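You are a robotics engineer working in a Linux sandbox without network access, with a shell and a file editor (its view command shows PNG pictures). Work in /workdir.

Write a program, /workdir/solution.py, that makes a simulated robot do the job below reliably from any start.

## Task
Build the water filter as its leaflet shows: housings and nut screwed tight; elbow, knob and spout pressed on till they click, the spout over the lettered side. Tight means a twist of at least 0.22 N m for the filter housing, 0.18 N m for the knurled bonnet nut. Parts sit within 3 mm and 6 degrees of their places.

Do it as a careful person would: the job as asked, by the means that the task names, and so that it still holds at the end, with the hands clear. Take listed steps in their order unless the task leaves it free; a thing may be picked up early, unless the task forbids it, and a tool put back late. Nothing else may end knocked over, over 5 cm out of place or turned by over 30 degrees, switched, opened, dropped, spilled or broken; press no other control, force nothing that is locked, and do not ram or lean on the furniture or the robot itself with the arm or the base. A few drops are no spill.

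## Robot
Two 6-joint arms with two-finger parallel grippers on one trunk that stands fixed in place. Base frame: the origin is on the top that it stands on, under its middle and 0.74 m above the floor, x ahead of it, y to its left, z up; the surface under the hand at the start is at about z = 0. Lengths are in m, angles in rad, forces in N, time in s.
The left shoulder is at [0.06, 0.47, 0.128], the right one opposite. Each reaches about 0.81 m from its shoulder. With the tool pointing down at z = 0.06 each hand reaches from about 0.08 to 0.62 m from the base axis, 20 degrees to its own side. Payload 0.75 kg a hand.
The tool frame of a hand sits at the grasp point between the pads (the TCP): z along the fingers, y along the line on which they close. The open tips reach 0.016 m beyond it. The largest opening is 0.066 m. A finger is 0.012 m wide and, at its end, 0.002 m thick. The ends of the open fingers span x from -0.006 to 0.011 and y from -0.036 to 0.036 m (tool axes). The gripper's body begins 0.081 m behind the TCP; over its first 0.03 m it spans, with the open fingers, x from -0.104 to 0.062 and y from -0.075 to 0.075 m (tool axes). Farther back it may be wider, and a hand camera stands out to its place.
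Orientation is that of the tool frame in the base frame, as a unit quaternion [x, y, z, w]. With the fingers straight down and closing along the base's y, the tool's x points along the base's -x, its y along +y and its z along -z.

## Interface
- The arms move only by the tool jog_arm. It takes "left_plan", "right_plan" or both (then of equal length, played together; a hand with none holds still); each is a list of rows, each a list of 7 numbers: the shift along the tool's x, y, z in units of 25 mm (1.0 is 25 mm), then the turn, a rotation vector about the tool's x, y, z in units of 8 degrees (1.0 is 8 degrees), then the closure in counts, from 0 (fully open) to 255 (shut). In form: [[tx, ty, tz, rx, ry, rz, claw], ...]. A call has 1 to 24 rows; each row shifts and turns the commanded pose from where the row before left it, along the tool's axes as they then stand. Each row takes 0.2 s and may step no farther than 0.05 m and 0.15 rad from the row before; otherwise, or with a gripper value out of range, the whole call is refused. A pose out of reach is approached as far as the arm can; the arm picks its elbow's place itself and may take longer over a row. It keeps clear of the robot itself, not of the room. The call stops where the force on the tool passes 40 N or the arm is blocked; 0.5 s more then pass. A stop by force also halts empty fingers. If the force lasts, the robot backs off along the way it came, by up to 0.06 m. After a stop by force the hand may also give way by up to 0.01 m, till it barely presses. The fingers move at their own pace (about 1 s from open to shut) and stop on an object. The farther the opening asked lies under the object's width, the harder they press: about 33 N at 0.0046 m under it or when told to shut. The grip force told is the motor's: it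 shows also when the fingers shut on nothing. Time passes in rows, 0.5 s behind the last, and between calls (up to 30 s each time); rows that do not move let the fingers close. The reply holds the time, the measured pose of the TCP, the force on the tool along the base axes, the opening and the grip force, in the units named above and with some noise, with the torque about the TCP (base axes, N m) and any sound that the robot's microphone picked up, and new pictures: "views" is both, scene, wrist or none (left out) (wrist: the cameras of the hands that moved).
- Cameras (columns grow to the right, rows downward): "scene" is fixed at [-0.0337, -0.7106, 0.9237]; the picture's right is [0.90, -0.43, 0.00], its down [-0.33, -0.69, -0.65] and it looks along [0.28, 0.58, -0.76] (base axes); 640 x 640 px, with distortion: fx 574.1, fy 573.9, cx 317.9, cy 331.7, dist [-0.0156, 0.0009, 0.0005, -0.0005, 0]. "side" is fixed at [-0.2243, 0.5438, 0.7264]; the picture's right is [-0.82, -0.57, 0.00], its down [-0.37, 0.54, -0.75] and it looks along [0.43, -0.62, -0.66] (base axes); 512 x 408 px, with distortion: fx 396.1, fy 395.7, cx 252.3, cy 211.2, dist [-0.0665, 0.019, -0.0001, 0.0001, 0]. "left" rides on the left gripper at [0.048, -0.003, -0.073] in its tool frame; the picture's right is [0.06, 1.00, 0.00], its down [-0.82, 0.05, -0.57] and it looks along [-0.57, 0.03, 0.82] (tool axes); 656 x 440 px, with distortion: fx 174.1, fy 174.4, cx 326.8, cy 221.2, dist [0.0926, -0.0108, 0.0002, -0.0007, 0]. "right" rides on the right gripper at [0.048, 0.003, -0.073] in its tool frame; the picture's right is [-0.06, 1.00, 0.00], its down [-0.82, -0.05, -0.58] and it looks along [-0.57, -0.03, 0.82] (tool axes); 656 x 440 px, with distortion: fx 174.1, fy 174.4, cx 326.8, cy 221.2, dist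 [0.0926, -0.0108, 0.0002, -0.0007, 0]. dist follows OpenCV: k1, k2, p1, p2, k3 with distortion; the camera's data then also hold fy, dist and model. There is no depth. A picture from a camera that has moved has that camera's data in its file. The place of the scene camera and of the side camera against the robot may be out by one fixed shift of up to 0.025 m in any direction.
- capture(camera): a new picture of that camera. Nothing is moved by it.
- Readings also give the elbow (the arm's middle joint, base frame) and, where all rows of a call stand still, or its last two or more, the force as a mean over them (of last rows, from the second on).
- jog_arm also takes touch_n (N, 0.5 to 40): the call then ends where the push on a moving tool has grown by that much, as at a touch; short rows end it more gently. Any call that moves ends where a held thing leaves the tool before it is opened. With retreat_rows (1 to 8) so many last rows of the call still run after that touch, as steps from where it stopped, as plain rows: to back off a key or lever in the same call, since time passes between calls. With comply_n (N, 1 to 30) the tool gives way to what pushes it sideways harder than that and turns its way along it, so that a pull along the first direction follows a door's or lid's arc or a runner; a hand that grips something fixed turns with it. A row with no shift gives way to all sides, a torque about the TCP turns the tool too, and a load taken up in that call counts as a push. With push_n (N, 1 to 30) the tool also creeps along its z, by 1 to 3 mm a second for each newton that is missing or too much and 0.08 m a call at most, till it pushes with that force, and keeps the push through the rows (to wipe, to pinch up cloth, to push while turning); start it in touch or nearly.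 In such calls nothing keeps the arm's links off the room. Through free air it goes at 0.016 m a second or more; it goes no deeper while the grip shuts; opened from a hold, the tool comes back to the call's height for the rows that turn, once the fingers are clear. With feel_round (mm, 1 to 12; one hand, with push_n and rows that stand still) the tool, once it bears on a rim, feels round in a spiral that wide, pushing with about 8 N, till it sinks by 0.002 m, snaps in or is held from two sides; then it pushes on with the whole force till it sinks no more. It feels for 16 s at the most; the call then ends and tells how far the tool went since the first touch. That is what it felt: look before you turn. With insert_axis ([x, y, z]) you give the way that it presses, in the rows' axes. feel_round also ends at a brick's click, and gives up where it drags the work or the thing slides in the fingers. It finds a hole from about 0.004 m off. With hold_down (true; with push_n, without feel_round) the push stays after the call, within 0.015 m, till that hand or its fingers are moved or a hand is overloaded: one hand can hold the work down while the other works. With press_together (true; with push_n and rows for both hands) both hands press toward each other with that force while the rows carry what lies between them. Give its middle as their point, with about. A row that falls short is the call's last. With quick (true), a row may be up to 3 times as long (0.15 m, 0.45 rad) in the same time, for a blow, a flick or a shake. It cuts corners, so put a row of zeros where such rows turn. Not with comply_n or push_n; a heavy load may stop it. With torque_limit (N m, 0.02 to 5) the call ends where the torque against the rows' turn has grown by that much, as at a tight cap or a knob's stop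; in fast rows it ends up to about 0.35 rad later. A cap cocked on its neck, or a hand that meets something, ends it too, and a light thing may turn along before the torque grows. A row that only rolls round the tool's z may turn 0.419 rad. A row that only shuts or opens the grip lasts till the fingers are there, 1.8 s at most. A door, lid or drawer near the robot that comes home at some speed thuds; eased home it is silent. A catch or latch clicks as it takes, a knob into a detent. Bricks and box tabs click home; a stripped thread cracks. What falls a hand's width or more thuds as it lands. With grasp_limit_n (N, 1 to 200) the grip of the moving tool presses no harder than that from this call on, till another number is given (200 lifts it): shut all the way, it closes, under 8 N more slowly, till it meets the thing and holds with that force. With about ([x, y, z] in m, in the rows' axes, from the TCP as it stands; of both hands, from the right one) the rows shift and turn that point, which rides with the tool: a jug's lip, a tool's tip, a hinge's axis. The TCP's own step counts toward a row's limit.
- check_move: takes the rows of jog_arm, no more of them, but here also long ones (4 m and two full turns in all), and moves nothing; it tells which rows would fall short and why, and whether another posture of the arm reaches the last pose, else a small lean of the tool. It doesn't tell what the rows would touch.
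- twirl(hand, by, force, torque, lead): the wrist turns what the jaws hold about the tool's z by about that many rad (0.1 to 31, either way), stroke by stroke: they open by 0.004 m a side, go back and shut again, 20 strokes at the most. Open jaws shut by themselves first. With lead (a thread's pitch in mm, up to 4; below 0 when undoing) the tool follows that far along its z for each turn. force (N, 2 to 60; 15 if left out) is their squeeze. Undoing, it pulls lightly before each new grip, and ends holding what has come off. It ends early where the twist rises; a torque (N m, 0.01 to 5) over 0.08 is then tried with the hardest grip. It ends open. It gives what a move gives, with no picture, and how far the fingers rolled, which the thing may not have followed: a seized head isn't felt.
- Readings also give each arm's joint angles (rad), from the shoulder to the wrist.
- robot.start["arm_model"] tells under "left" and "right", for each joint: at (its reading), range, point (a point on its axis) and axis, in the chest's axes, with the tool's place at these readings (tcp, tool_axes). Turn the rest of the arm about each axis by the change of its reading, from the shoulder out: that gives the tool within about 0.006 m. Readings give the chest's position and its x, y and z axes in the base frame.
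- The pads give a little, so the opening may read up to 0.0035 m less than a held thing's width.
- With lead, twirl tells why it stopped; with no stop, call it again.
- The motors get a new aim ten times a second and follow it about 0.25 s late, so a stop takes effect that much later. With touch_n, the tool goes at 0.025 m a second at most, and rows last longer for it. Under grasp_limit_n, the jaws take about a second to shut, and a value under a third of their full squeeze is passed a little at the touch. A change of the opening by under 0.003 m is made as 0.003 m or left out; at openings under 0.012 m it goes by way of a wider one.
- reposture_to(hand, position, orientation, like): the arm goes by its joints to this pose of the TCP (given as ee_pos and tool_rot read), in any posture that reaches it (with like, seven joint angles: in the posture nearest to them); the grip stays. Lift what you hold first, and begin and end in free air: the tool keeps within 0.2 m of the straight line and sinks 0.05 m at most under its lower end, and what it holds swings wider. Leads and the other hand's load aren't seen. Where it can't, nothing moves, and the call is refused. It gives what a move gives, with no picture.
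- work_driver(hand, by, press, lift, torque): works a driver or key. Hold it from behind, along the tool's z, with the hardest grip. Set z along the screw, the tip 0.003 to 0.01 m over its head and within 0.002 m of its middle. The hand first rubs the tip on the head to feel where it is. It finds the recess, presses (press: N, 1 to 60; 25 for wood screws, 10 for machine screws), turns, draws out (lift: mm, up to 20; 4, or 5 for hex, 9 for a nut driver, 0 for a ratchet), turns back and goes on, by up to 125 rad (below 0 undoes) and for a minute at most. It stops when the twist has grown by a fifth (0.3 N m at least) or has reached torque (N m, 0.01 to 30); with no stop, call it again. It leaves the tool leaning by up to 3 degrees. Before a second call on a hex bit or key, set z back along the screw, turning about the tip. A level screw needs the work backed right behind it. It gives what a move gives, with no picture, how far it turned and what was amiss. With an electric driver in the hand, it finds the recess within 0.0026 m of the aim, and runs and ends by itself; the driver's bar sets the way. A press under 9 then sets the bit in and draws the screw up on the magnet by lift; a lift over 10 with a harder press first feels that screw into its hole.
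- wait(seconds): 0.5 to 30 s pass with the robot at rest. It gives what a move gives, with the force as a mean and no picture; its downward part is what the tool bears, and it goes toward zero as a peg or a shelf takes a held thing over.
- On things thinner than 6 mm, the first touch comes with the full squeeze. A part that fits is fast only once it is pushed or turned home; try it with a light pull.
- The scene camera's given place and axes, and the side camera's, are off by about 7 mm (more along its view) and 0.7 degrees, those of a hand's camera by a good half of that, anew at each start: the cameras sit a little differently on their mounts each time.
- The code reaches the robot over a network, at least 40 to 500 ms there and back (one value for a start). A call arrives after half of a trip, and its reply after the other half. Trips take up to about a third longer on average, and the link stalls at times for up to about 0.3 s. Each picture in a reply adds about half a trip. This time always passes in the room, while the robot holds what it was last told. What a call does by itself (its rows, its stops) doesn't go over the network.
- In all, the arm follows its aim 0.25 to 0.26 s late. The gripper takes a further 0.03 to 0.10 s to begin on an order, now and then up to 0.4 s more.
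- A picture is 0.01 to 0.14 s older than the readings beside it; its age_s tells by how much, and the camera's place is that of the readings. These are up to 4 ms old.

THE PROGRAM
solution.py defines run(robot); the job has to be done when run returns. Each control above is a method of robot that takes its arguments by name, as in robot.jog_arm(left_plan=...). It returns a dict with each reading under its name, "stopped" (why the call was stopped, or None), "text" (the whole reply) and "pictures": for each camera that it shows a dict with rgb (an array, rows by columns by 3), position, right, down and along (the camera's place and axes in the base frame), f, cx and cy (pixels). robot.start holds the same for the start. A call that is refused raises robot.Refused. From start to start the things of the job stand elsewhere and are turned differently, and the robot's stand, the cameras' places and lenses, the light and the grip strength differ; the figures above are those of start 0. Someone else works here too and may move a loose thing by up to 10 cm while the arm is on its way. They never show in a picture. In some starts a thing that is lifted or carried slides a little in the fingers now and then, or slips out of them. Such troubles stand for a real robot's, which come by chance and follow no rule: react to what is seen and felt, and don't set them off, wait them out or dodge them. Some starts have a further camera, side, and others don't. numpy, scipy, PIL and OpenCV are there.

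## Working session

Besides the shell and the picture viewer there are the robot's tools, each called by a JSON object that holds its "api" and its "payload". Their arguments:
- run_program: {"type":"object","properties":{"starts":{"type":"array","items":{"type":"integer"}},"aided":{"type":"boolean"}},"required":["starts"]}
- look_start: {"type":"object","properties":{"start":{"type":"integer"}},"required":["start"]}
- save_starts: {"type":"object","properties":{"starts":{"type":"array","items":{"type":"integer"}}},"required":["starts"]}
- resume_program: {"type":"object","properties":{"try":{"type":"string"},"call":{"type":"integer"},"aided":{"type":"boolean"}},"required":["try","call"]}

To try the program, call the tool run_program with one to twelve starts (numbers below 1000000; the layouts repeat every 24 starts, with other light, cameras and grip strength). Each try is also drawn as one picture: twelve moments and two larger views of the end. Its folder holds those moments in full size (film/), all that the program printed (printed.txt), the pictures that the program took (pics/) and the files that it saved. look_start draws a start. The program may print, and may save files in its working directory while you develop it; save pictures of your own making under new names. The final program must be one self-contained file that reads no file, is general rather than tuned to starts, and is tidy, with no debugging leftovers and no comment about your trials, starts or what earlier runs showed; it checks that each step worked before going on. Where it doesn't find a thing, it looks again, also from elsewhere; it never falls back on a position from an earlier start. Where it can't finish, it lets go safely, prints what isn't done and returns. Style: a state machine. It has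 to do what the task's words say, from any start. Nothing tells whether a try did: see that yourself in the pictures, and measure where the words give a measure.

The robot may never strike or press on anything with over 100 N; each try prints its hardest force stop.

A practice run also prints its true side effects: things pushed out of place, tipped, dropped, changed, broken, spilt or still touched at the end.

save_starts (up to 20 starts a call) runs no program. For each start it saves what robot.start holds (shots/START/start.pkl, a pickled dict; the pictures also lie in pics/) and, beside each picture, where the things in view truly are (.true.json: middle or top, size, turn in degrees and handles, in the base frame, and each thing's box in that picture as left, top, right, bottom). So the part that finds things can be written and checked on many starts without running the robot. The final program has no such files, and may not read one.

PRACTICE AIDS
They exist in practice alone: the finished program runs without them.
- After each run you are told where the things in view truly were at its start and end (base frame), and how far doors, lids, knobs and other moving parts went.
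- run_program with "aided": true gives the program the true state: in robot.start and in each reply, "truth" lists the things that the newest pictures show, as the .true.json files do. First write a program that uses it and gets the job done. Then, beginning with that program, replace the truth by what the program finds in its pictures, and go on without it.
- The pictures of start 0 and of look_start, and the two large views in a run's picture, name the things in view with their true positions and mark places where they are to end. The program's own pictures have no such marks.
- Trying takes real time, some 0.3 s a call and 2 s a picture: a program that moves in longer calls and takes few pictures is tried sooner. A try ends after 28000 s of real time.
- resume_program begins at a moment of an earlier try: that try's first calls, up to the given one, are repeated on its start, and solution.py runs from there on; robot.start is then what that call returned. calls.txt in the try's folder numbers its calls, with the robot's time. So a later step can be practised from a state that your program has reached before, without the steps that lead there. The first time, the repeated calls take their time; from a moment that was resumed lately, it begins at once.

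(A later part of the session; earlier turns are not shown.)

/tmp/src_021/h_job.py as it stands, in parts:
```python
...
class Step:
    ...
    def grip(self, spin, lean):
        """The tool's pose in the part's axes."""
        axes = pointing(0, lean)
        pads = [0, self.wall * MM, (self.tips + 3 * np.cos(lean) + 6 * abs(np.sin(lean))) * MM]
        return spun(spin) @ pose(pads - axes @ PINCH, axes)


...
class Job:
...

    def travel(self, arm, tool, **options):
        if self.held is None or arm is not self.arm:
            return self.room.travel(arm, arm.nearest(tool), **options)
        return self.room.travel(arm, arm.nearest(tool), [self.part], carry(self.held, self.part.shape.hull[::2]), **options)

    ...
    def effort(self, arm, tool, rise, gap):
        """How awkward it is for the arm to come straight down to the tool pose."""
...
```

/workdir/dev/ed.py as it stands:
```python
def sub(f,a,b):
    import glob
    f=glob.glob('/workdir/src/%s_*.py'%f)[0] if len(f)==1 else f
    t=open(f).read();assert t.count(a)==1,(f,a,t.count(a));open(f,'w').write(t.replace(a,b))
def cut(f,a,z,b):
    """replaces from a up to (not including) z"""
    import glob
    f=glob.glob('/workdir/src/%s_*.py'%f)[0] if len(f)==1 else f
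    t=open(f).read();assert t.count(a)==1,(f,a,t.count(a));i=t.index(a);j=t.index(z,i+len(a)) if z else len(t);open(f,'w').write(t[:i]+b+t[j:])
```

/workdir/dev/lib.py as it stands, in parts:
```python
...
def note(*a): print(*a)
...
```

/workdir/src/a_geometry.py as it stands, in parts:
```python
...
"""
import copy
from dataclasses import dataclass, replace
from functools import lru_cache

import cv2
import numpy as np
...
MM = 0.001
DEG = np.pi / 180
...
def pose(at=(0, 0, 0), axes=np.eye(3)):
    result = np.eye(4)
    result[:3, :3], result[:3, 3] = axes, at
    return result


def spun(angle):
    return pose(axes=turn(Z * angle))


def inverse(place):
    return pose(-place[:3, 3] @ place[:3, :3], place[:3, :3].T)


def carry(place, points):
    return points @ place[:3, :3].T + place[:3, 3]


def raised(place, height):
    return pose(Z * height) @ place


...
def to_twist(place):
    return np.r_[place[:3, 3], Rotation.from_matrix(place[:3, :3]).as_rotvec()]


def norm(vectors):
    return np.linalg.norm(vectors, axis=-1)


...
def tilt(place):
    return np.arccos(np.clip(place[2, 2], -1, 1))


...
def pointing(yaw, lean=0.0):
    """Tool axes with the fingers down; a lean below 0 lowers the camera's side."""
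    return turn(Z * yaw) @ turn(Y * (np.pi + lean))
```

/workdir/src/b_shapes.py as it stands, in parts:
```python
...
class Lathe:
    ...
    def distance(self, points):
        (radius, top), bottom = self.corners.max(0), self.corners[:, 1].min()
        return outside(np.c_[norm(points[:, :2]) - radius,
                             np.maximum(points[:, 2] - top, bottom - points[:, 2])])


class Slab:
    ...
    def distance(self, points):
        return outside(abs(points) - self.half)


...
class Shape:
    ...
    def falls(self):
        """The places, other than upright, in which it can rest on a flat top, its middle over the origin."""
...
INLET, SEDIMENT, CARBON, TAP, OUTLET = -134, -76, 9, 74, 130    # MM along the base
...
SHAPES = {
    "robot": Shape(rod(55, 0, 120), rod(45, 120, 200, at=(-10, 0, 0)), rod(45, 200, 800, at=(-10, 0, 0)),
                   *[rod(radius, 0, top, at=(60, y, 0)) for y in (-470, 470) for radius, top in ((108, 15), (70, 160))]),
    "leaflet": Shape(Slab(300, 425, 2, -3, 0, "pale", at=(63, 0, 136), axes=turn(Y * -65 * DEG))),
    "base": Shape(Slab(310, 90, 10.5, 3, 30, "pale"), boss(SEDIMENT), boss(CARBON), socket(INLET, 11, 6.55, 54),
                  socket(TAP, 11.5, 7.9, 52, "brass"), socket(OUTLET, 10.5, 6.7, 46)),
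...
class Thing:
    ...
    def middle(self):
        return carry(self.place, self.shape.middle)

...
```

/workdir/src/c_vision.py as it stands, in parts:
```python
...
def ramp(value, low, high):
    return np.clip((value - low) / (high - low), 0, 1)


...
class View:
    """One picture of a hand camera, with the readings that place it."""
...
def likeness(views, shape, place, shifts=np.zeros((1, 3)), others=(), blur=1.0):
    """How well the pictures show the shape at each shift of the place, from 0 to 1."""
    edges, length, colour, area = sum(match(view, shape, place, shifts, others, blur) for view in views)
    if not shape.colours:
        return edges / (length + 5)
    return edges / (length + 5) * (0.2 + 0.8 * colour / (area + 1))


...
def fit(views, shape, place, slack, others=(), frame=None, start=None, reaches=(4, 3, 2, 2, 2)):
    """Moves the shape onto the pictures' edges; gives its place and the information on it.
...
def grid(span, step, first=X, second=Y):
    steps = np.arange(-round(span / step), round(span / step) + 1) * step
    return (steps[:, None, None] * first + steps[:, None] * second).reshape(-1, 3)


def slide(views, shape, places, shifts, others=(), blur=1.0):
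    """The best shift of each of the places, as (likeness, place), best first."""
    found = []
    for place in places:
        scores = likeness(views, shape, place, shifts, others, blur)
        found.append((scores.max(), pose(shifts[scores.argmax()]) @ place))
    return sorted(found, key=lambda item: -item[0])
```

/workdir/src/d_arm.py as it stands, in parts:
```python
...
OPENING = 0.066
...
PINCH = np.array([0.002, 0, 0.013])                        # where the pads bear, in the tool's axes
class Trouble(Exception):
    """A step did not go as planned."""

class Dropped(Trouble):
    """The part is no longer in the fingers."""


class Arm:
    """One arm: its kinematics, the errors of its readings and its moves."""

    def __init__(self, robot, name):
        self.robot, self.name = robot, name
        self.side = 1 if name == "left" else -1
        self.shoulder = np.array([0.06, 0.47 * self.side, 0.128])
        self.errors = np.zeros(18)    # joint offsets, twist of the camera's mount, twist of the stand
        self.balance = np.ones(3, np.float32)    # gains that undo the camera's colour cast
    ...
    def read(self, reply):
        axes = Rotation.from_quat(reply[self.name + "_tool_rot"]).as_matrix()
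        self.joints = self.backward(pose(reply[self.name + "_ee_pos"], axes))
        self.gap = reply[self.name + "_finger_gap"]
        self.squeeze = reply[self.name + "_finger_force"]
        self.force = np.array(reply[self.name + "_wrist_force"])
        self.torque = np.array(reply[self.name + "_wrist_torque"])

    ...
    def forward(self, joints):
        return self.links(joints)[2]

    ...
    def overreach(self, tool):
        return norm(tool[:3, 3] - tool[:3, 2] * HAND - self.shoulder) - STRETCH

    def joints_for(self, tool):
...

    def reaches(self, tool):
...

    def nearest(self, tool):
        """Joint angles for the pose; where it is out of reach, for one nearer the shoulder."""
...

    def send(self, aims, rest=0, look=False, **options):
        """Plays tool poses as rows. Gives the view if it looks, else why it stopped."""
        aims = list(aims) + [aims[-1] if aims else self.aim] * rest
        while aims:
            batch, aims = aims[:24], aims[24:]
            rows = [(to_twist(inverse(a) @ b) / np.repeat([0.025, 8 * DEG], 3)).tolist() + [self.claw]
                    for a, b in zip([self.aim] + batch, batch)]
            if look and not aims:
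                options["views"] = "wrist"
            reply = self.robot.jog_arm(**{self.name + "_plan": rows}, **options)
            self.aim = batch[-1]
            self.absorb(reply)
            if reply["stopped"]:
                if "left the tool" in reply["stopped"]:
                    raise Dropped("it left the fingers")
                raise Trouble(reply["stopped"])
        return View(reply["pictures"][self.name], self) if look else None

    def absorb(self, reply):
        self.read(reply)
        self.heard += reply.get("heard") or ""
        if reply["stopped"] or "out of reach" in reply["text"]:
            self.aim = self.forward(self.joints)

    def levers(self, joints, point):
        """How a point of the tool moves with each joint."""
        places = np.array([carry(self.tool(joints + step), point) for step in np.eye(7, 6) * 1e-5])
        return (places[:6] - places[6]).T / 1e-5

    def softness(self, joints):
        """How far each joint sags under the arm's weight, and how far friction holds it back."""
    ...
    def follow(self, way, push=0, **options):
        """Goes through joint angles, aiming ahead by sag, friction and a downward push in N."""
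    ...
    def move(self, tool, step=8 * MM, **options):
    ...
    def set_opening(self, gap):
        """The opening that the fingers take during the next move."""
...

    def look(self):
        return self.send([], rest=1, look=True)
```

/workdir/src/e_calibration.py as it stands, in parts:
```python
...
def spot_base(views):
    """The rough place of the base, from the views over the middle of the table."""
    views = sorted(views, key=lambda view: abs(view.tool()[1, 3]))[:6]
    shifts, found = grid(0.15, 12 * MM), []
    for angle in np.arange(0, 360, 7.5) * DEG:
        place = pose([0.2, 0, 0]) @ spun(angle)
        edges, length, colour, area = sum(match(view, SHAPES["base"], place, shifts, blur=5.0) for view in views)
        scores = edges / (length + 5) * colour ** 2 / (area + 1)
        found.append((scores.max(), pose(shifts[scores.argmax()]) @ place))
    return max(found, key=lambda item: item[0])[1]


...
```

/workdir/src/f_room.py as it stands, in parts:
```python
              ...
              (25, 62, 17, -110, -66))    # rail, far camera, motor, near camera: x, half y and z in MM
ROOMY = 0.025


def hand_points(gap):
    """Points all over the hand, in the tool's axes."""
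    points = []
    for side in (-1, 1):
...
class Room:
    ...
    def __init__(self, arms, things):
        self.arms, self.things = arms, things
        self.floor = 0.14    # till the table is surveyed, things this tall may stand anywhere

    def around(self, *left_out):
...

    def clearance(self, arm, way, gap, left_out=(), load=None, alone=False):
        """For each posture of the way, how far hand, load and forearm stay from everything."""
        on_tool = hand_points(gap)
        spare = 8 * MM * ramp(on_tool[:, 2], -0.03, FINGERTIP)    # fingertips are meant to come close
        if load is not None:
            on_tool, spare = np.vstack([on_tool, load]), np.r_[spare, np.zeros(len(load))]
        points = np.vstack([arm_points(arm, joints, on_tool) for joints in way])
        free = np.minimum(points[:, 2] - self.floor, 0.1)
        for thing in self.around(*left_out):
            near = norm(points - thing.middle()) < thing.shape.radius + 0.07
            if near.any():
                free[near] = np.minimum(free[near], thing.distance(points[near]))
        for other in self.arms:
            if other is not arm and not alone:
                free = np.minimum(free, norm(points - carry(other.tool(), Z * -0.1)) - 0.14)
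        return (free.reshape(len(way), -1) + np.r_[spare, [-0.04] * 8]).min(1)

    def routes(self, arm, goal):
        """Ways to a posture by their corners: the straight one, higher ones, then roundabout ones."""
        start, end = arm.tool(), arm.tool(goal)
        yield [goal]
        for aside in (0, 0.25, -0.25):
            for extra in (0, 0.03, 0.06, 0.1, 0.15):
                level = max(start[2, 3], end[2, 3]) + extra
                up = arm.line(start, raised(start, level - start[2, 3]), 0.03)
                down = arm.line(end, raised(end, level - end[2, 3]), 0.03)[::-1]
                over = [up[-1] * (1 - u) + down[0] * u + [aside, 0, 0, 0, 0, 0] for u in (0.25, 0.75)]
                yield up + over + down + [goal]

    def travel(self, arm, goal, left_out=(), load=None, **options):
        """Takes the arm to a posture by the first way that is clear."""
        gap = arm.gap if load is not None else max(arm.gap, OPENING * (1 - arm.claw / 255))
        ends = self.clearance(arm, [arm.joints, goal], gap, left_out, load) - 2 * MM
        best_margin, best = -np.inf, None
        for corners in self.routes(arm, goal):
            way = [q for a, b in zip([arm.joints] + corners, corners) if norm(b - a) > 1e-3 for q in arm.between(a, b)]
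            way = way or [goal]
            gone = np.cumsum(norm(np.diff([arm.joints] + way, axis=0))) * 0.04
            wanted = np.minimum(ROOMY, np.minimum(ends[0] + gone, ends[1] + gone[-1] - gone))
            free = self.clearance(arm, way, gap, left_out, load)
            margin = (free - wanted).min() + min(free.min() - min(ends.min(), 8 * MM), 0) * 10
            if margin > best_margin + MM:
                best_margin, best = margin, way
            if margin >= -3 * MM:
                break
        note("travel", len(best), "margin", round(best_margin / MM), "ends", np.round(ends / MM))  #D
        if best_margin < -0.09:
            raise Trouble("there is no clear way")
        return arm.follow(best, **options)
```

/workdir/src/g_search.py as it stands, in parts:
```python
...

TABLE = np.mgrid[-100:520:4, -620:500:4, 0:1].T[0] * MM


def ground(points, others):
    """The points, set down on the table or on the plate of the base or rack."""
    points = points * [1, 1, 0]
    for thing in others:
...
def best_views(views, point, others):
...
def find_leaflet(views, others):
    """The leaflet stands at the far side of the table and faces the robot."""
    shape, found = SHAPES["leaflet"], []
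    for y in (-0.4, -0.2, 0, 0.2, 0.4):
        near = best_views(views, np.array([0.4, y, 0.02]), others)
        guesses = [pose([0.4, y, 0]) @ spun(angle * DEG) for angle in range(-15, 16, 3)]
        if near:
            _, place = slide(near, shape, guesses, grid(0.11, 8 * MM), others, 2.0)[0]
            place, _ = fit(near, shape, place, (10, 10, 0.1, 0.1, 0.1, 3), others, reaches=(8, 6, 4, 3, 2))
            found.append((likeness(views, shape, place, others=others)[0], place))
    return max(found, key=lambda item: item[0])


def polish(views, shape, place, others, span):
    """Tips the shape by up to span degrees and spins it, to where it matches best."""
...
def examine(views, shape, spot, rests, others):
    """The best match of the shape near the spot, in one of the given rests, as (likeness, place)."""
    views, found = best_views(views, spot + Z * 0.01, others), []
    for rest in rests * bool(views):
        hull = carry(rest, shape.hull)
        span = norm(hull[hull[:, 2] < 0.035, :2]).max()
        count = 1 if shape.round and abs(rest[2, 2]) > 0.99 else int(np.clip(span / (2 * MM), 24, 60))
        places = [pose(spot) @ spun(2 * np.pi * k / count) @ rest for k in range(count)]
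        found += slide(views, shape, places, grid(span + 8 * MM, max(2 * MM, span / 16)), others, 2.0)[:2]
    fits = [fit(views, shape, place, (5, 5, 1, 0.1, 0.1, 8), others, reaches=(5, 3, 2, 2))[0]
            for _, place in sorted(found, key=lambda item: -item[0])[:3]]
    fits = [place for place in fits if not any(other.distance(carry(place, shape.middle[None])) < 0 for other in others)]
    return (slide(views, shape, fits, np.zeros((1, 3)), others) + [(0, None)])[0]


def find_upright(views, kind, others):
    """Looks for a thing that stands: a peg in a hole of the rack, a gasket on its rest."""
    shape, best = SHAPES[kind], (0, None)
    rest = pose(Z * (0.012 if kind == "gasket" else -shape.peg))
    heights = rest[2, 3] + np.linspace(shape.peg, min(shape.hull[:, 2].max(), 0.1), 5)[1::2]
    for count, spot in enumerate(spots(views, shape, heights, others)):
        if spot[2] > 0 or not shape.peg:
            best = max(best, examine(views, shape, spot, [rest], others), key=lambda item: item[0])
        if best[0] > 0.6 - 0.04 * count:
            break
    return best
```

```bash
cd /workdir && cp -r src /tmp/src_022 && git mv 2>/dev/null; mv src/h_job.py /tmp/h_job_old.py
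cat > src/h_steps.py <<'E'
# -------------------------------------------------------------- the leaflet


@dataclass
class Step:
    """How one part goes in. Heights are those of its foot over the table, in MM."""

    kind: str
    station: float       # its place along the base
    clear: float         # from here down it has to go straight
    entry: float         # here it meets the mouth of its seat
    caught: float        # from here down it is surely in
    seat: float
    squeeze: float       # N
    force: float = 12    # N, with which it is set in
    lowest: float = 0    # where it is let go because the fingers cannot follow
    press: tuple = ()    # the fingers' gap and their height over its foot when they press it home
    clicks: bool = False
    torque: float = 0    # N m


@dataclass
class Grip:
    """Where the fingers take a part, in MM."""

    tips: float                        # the fingertips' height over its foot
    width: float                       # between the fingers
    aside: float = 0                   # how far from its axis they meet
    spins: tuple = range(0, 360, 15)   # the turns that the hand may have on it, in degrees

    def tool(self, spin, lean):
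        """The tool's pose in the part's axes."""
        axes = pointing(0, lean)
        pads = [0, self.aside * MM, (self.tips + 3 * abs(np.cos(lean)) + 6 * abs(np.sin(lean))) * MM]
        return spun(spin) @ pose(pads - axes @ PINCH, axes)

    def fills(self, gap):
        return abs(gap / MM - self.width) < 1.2 + 0.05 * self.width


@dataclass
class Plan:
    """One way to take a part and to put it in or down."""

    cost: float
    arm: Arm
    grip: Grip
    spin: float                # of the hand on the part
    lean: float
    turn: float = 0.0          # of the part in its seat
    rest: np.ndarray = None    # where it is set down, if it cannot go straight to its seat

    def hold(self):
        return self.grip.tool(self.spin, self.lean)


STEPS = [
    Step("check valve", INLET, 54, 54, 52, 30, 12, force=5, lowest=49),
    Step("elbow", INLET, 54, 54, 50, 43, 30, force=26, press=(3, 35), clicks=True),
    *[Step("gasket", x, 56, 45, 47, 30, 10, force=3, lowest=44.5, press=(51, 5)) for x in (SEDIMENT, CARBON)],
    Step("sediment cartridge", SEDIMENT, 56, 56, 50, 44, 20),
    Step("carbon cartridge", CARBON, 56, 56, 50, 44, 20),
    *[Step("stopper", x, 129, 129, 126.5, 120, 25, press=(3, 22)) for x in (SEDIMENT, CARBON)],
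    *[Step("housing", x, 142, 44, 42.7, 35, 33, force=8, torque=0.22) for x in (CARBON, SEDIMENT)],
    Step("valve core", TAP, 52, 52, 49, 30, 33, lowest=41.5, press=(0, 46)),
    Step("bonnet nut", TAP, 76, 66, 51, 43.5, 33, force=6, torque=0.18),
    Step("knob", TAP, 76, 76, 73.5, 66, 30, force=26, press=(12, 23), clicks=True),
    Step("collar", OUTLET, 46, 46, 42, 30, 25, force=8),
    Step("spout", OUTLET, 46, 46, 43.3, 32, 33, force=32, clicks=True),
]
GRIPS = {    # the first one is for a part that stands, the others are for one that has fallen over
    "check valve": [Grip(6, 10.7), Grip(0.5, 10.7)],
    "elbow": [Grip(17, 16.6, 0, (0, 180)), Grip(20, 32.3, 7.7, (90,)), Grip(20, 32.3, -7.7, (-90,))],
    "gasket": [Grip(0, 4.3, 26.7)],
    "sediment cartridge": [Grip(72, 32.5), Grip(36, 32.5)],
    "carbon cartridge": [Grip(72, 32.5), Grip(36, 32.5)],
    "stopper": [Grip(13.5, 12.7), Grip(4, 24.7)],
    "housing": [Grip(119, 36.6), Grip(64, 56.5)],
    "valve core": [Grip(12, 14.6), Grip(8, 14.6)],
    "bonnet nut": [Grip(2.5, 32.8), Grip(0.5, 32.8)],
    "knob": [Grip(12, 29), Grip(10, 29)],
    "collar": [Grip(4, 33), Grip(2, 33)],
    "spout": [Grip(39, 9.9, 0, (-90, -86, -94, -82, -98)), Grip(39, 9.9, 0, (0, 180)), Grip(62, 9.9, 0, (0, 180))],
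}
E
cd dev && cat > _t.py <<'E'
from ed import *
sub('a','import copy\n','import copy\nimport re\n')
sub('a','from functools import lru_cache\n','from functools import lru_cache\nfrom itertools import product\n')
# ---- arm
cut('d','    def send(self','    def absorb','''    def rows(self, aims):
        """The plan that leads from the commanded pose through these."""
        steps = [to_twist(inverse(a) @ b) / np.repeat([0.025, 8 * DEG], 3) for a, b in zip([self.aim] + aims, aims)]
        return {self.name + "_plan": [step.tolist() + [self.claw] for step in steps]}

    def can_go(self, tool):
        """Asks the robot whether its own body lets the arm come down to the pose, with a little to spare."""
        way = list(np.linspace(self.joints, self.nearest(raised(tool, 0.12)), 8))
        way += [self.nearest(pose(shift) @ tool) for shift in grid(3 * MM, 3 * MM)[::2]]
        answer = self.robot.check_move(**self.rows([self.forward(q - self.softness(q)[0]) for q in way]))["text"]
        if "short" in answer: note("CHECK", answer[:140])  #D
        return all(int(row) <= 8 for row in re.findall(r"\\d+", answer.split("(")[0]))

    def send(self, aims, rest=0, look=False, **options):
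        """Plays tool poses as rows; gives the view at their end if it is to look."""
        aims = list(aims) + [aims[-1] if aims else self.aim] * rest
        while aims:
            batch, aims = aims[:24], aims[24:]
            if look and not aims:
                options["views"] = "wrist"
            reply = self.robot.jog_arm(**self.rows(batch), **options)
            self.read(reply)
            self.heard += reply.get("heard") or ""
            self.aim = self.forward(self.joints) if reply["stopped"] or "out of reach" in reply["text"] else batch[-1]
            if reply["stopped"]:
                raise Trouble(reply["stopped"])
        return View(reply["pictures"][self.name], self) if look else None

''')
cut('d','    def absorb','    def levers','')
cut('d','class Dropped','class Arm','')
sub('d','''    def look(self):
''','''    def rise(self):
        """Goes straight up, above all that stands on the table."""
        self.move(raised(self.tool(), max(0.2 - self.tool()[2, 3], 0)), 0.02)

    def look(self):
''')
# ---- room
sub('f','ROOMY = 0.025\n','''ROOMY = 0.025
TALLEST = 0.14
LOOKOUTS = np.array([    # x, y toward the arm's own side, the hand's turn and its lean
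    (0.19, 0.06, 0, 0), (0.30, 0.17, 0, -18), (0.27, 0.22, 0, 12), (0.14, 0.25, 0, 10), (0.24, 0.34, 90, 10),
    (0.18, 0.15, 90, -25), (0.20, 0.22, 170, 0), (0.28, 0.04, 180, -25), (0.19, 0.05, 135, 15)])
''')
sub('f','''        self.floor = 0.14    # till the table is surveyed, things this tall may stand anywhere
''','''        self.tours = 0
''')
sub('f','left_out=(), load=None, alone=False):\n        """For each posture of the way, how far hand, load and forearm stay from everything."""','left_out=(), load=None, floor=0, alone=False):\n        """For each posture of the way, how far hand, load and forearm stay from everything."""')
sub('f','points[:, 2] - self.floor','points[:, 2] - floor')
sub('f','''    def routes(self''','''    def effort(self, arm, tool, rise, gap, part):
        """How awkward it is for the arm to come straight down to the tool pose at a part."""
        way = [raised(tool, height) for height in (0, rise / 2, rise)]
        if abs(tool[2, 1]) > 0.6 or tool[2, 2] > -0.2 or not all(arm.reaches(each) for each in way):
            return np.inf
        joints = [arm.joints_for(each) for each in way]
        free = self.clearance(arm, joints, gap, [part], alone=True) / MM
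        return (np.mean(np.maximum(20 - free, 0)) / 4 + max(7 - free.min(), 0) * 3 + 10 * abs(tool[2, 1])
                + 4 * ramp(arm.overreach(tool), -0.06, 0) + 0.1 * abs(joints[0][5]) + 0.5 * abs(joints[0][3]))

    def free_spots(self, part, *near):
        """A few places on the table with room around them, not far from the given points."""
        spots = np.mgrid[0.12:0.39:0.02, -0.34:0.35:0.02, 0:1].reshape(3, -1).T
        space = np.min([thing.distance(spots + Z * 0.01) for thing in self.around(part)], axis=0)
        merit = np.minimum(space, 0.11) - 0.08 * sum(norm(spots - point) for point in near)
        for _ in range(5):
            best = np.where(space > 0.045, merit, merit - 1).argmax()
            merit[norm(spots - spots[best]) < 0.07] -= 0.5
            yield spots[best]

    def routes(self''')
cut('f','    def travel(self','        best_margin, best = -np.inf','''    def travel(self, arm, tool, left_out=(), load=None, floor=0, **options):
        """Takes the arm to a tool pose by the first way that is clear."""
        gap = arm.gap if load is not None else max(arm.gap, OPENING * (1 - arm.claw / 255))
        goal = arm.nearest(tool)
        ends = self.clearance(arm, [arm.joints, goal], gap, left_out, load, floor) - 2 * MM
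''')
sub('f','free = self.clearance(arm, way, gap, left_out, load)','free = self.clearance(arm, way, gap, left_out, load, floor)')
sub('f','''        return arm.follow(best, **options)''','''        return arm.follow(best, **options)

    def park(self, arm, floor=0):
        spot = pose([0.27, 0.42 * arm.side, 0.22], pointing(-90 * DEG * arm.side))
        if norm((arm.tool() - spot)[:3, 3]) > 0.04:
            self.travel(arm, spot, floor=floor)

    def make_way(self, arm, floor=0):
        self.park(self.arms[arm is self.arms[0]], floor)

    def tour(self):
        """Views of the whole table, from other angles each time."""
        views, change = [], np.sin(self.tours * np.array([0.7, 2, 1.3, 4])) * (0.02, 0.03, 40, 5)
        self.tours += 1
        for arm in self.arms:
            self.make_way(arm, TALLEST)
            arm.set_opening(OPENING)
            for x, y, yaw, lean in LOOKOUTS + change:
                tool = pose([x, y * arm.side - 0.02, 0.2], pointing(-yaw * DEG * arm.side, lean * DEG))
                if arm.can_go(tool):
                    views.append(self.travel(arm, tool, floor=TALLEST, rest=3, look=True))
        return views

    def circle(self, point, distance, floor=0):
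        """Views of a point from three sides, the second one from straight above."""
        arm, views = min(self.arms, key=lambda arm: abs(norm(point - arm.shoulder) - 0.33)), []
        self.make_way(arm, floor)
        arm.set_opening(OPENING)
        outward = np.arctan2(*(point - arm.shoulder)[1::-1])
        for side, lean in ((-110, -20), (0, 15), (110, -20)):
            for lift, aside in product((0, 0.02, 0.04, 0.07, 0.1, 0.14), (0, -25, 25, -50, 50)):
                tool = pose(point + Z * lift, pointing(outward + (side + aside) * DEG, lean * DEG)) @ pose(-Z * distance)
                if self.clearance(arm, [arm.nearest(tool)], OPENING, floor=floor)[0] > ROOMY and arm.can_go(tool):
                    views.append(self.travel(arm, tool, floor=floor, rest=2, look=True))
                    break
        return views''')
# ---- search
sub('g','''TABLE = np.mgrid[-100:520:4, -620:500:4, 0:1].T[0] * MM
''','''TABLE = np.mgrid[-100:520:4, -620:500:4, 0:1].T[0] * MM
CONVINCING = {    # the likeness that proves a thing from the lookouts, in the order in which they are sought
    "gasket": 0.3, "rack": 0.3, "housing": 0.3, "carbon cartridge": 0.3, "sediment cartridge": 0.3, "knob": 0.4,
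    "check valve": 0.2, "valve core": 0.25, "stopper": 0.35, "elbow": 0.26, "spout": 0.38, "bonnet nut": 0.4,
    "collar": 0.25}
''')
cut('g','def find_upright',None,'''def stands(kind):
    """The places in which a thing stands: a peg in a hole of the rack, a gasket on its rest or off it."""
    return [pose(Z * height) for height in ((0.012, 0) if kind == "gasket" else (-SHAPES[kind].peg,))]


def leads(views, shape, rests, others):
    """Where the shape may be, in one of the given rests, as (likeness, place), best first."""
    levels, found = min((carry(rest, shape.hull)[:, 2] for rest in rests), key=np.ptp), [(0, None)]
    heights = np.linspace(max(levels.min(), 0), min(levels.max(), 0.1), 5)[1::2]
    for count, spot in enumerate(spots(views, shape, heights, others)):
        found = ranked(found + [examine(views, shape, spot, rests, others)])
        if found[0][0] > 0.6 - 0.04 * count:
            break
    return found


def survey(room, views):
    """Places all things that stand as they should."""
    unknown = {kind: [thing for thing in room.things if thing.kind == kind] for kind in ("leaflet", *CONVINCING)}
    score, place = find_leaflet(views, room.around())
    unknown["leaflet"][0].place = place if score > 0.2 else None
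    for kind, enough in CONVINCING.items():
        for thing in unknown[kind]:
            score, place = leads(views, thing.shape, stands(kind)[:1], room.around())[0]
            thing.place = place if score > enough else None
            note("found", kind, round(score, 2), place is not None and np.round(place[:3, 3] / MM))  #D
    first, second = unknown["gasket"]
    if first.place is not None and second.place is not None:    # their rests lie in line
        along = spun(np.arctan2(*(first.place - second.place)[1::-1, 3]))
        first.place, second.place = (pose(thing.place[:3, 3]) @ along for thing in (first, second))
    pair = unknown["carbon cartridge"] + unknown["sediment cartridge"]
    places, others = [thing.place for thing in pair], room.around(*pair)
    pair[0].place, pair[1].place = max(places, places[::-1], key=lambda order: sum(
        likeness(best_views(views, place[:3, 3], others), thing.shape, place, others=others)[0]
        for thing, place in zip(pair, order) if place is not None))


def identify(views, thing, others):
    """How the thing truly stands, leans or lies near its supposed place, as (likeness, place)."""
    shape, (foot, middle) = thing.shape, ground(np.array([thing.place[:3, 3], thing.middle()]), others)
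    found = ranked([examine(views, shape, foot, stands(thing.kind), others)]
                   + [examine(views, shape, middle, [rest], others) for rest in shape.falls()])
    note("  rests", [(round(s, 2), p is not None and round(tilt(p) / DEG)) for s, p in found])  #D
    for place in [thing.place] + [place for score, place in found[:2] if score > 0]:
        place = fit(views, shape, polish(views, shape, place, others, 30), (3, 3, 3, 4, 4, 6), others)[0]
        found.append((0.85 * likeness(views, shape, place, others=others)[0], place))
        note("  polished", round(found[-1][0], 2), round(tilt(place) / DEG))  #D
    return ranked(found)[0]
''')
sub('g','''        hull = carry(rest, shape.hull)
''','''        hull = carry(rest, shape.hull)
        if spot[2] + hull[:, 2].min() < -MM:
            continue
''')
sub('g','for _, place in sorted(found, key=lambda item: -item[0])[:3]]','for _, place in ranked(found)[:3]]')
sub('g','''            found.append((likeness(views, shape, place, others=others)[0], place))
    return max(found, key=lambda item: item[0])''','''            found.append((likeness(views, shape, place, others=others)[0], place))
    return ranked(found)[0]''')
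sub('e','return max(found, key=lambda item: item[0])[1]','return ranked(found)[0][1]')
sub('c','''    return sorted(found, key=lambda item: -item[0])''','''    return ranked(found)''')
sub('c','def slide(','''def ranked(found):
    return sorted(found, key=lambda item: -item[0])


def slide(''')
E
python _t.py
```

```text
(no output)
```

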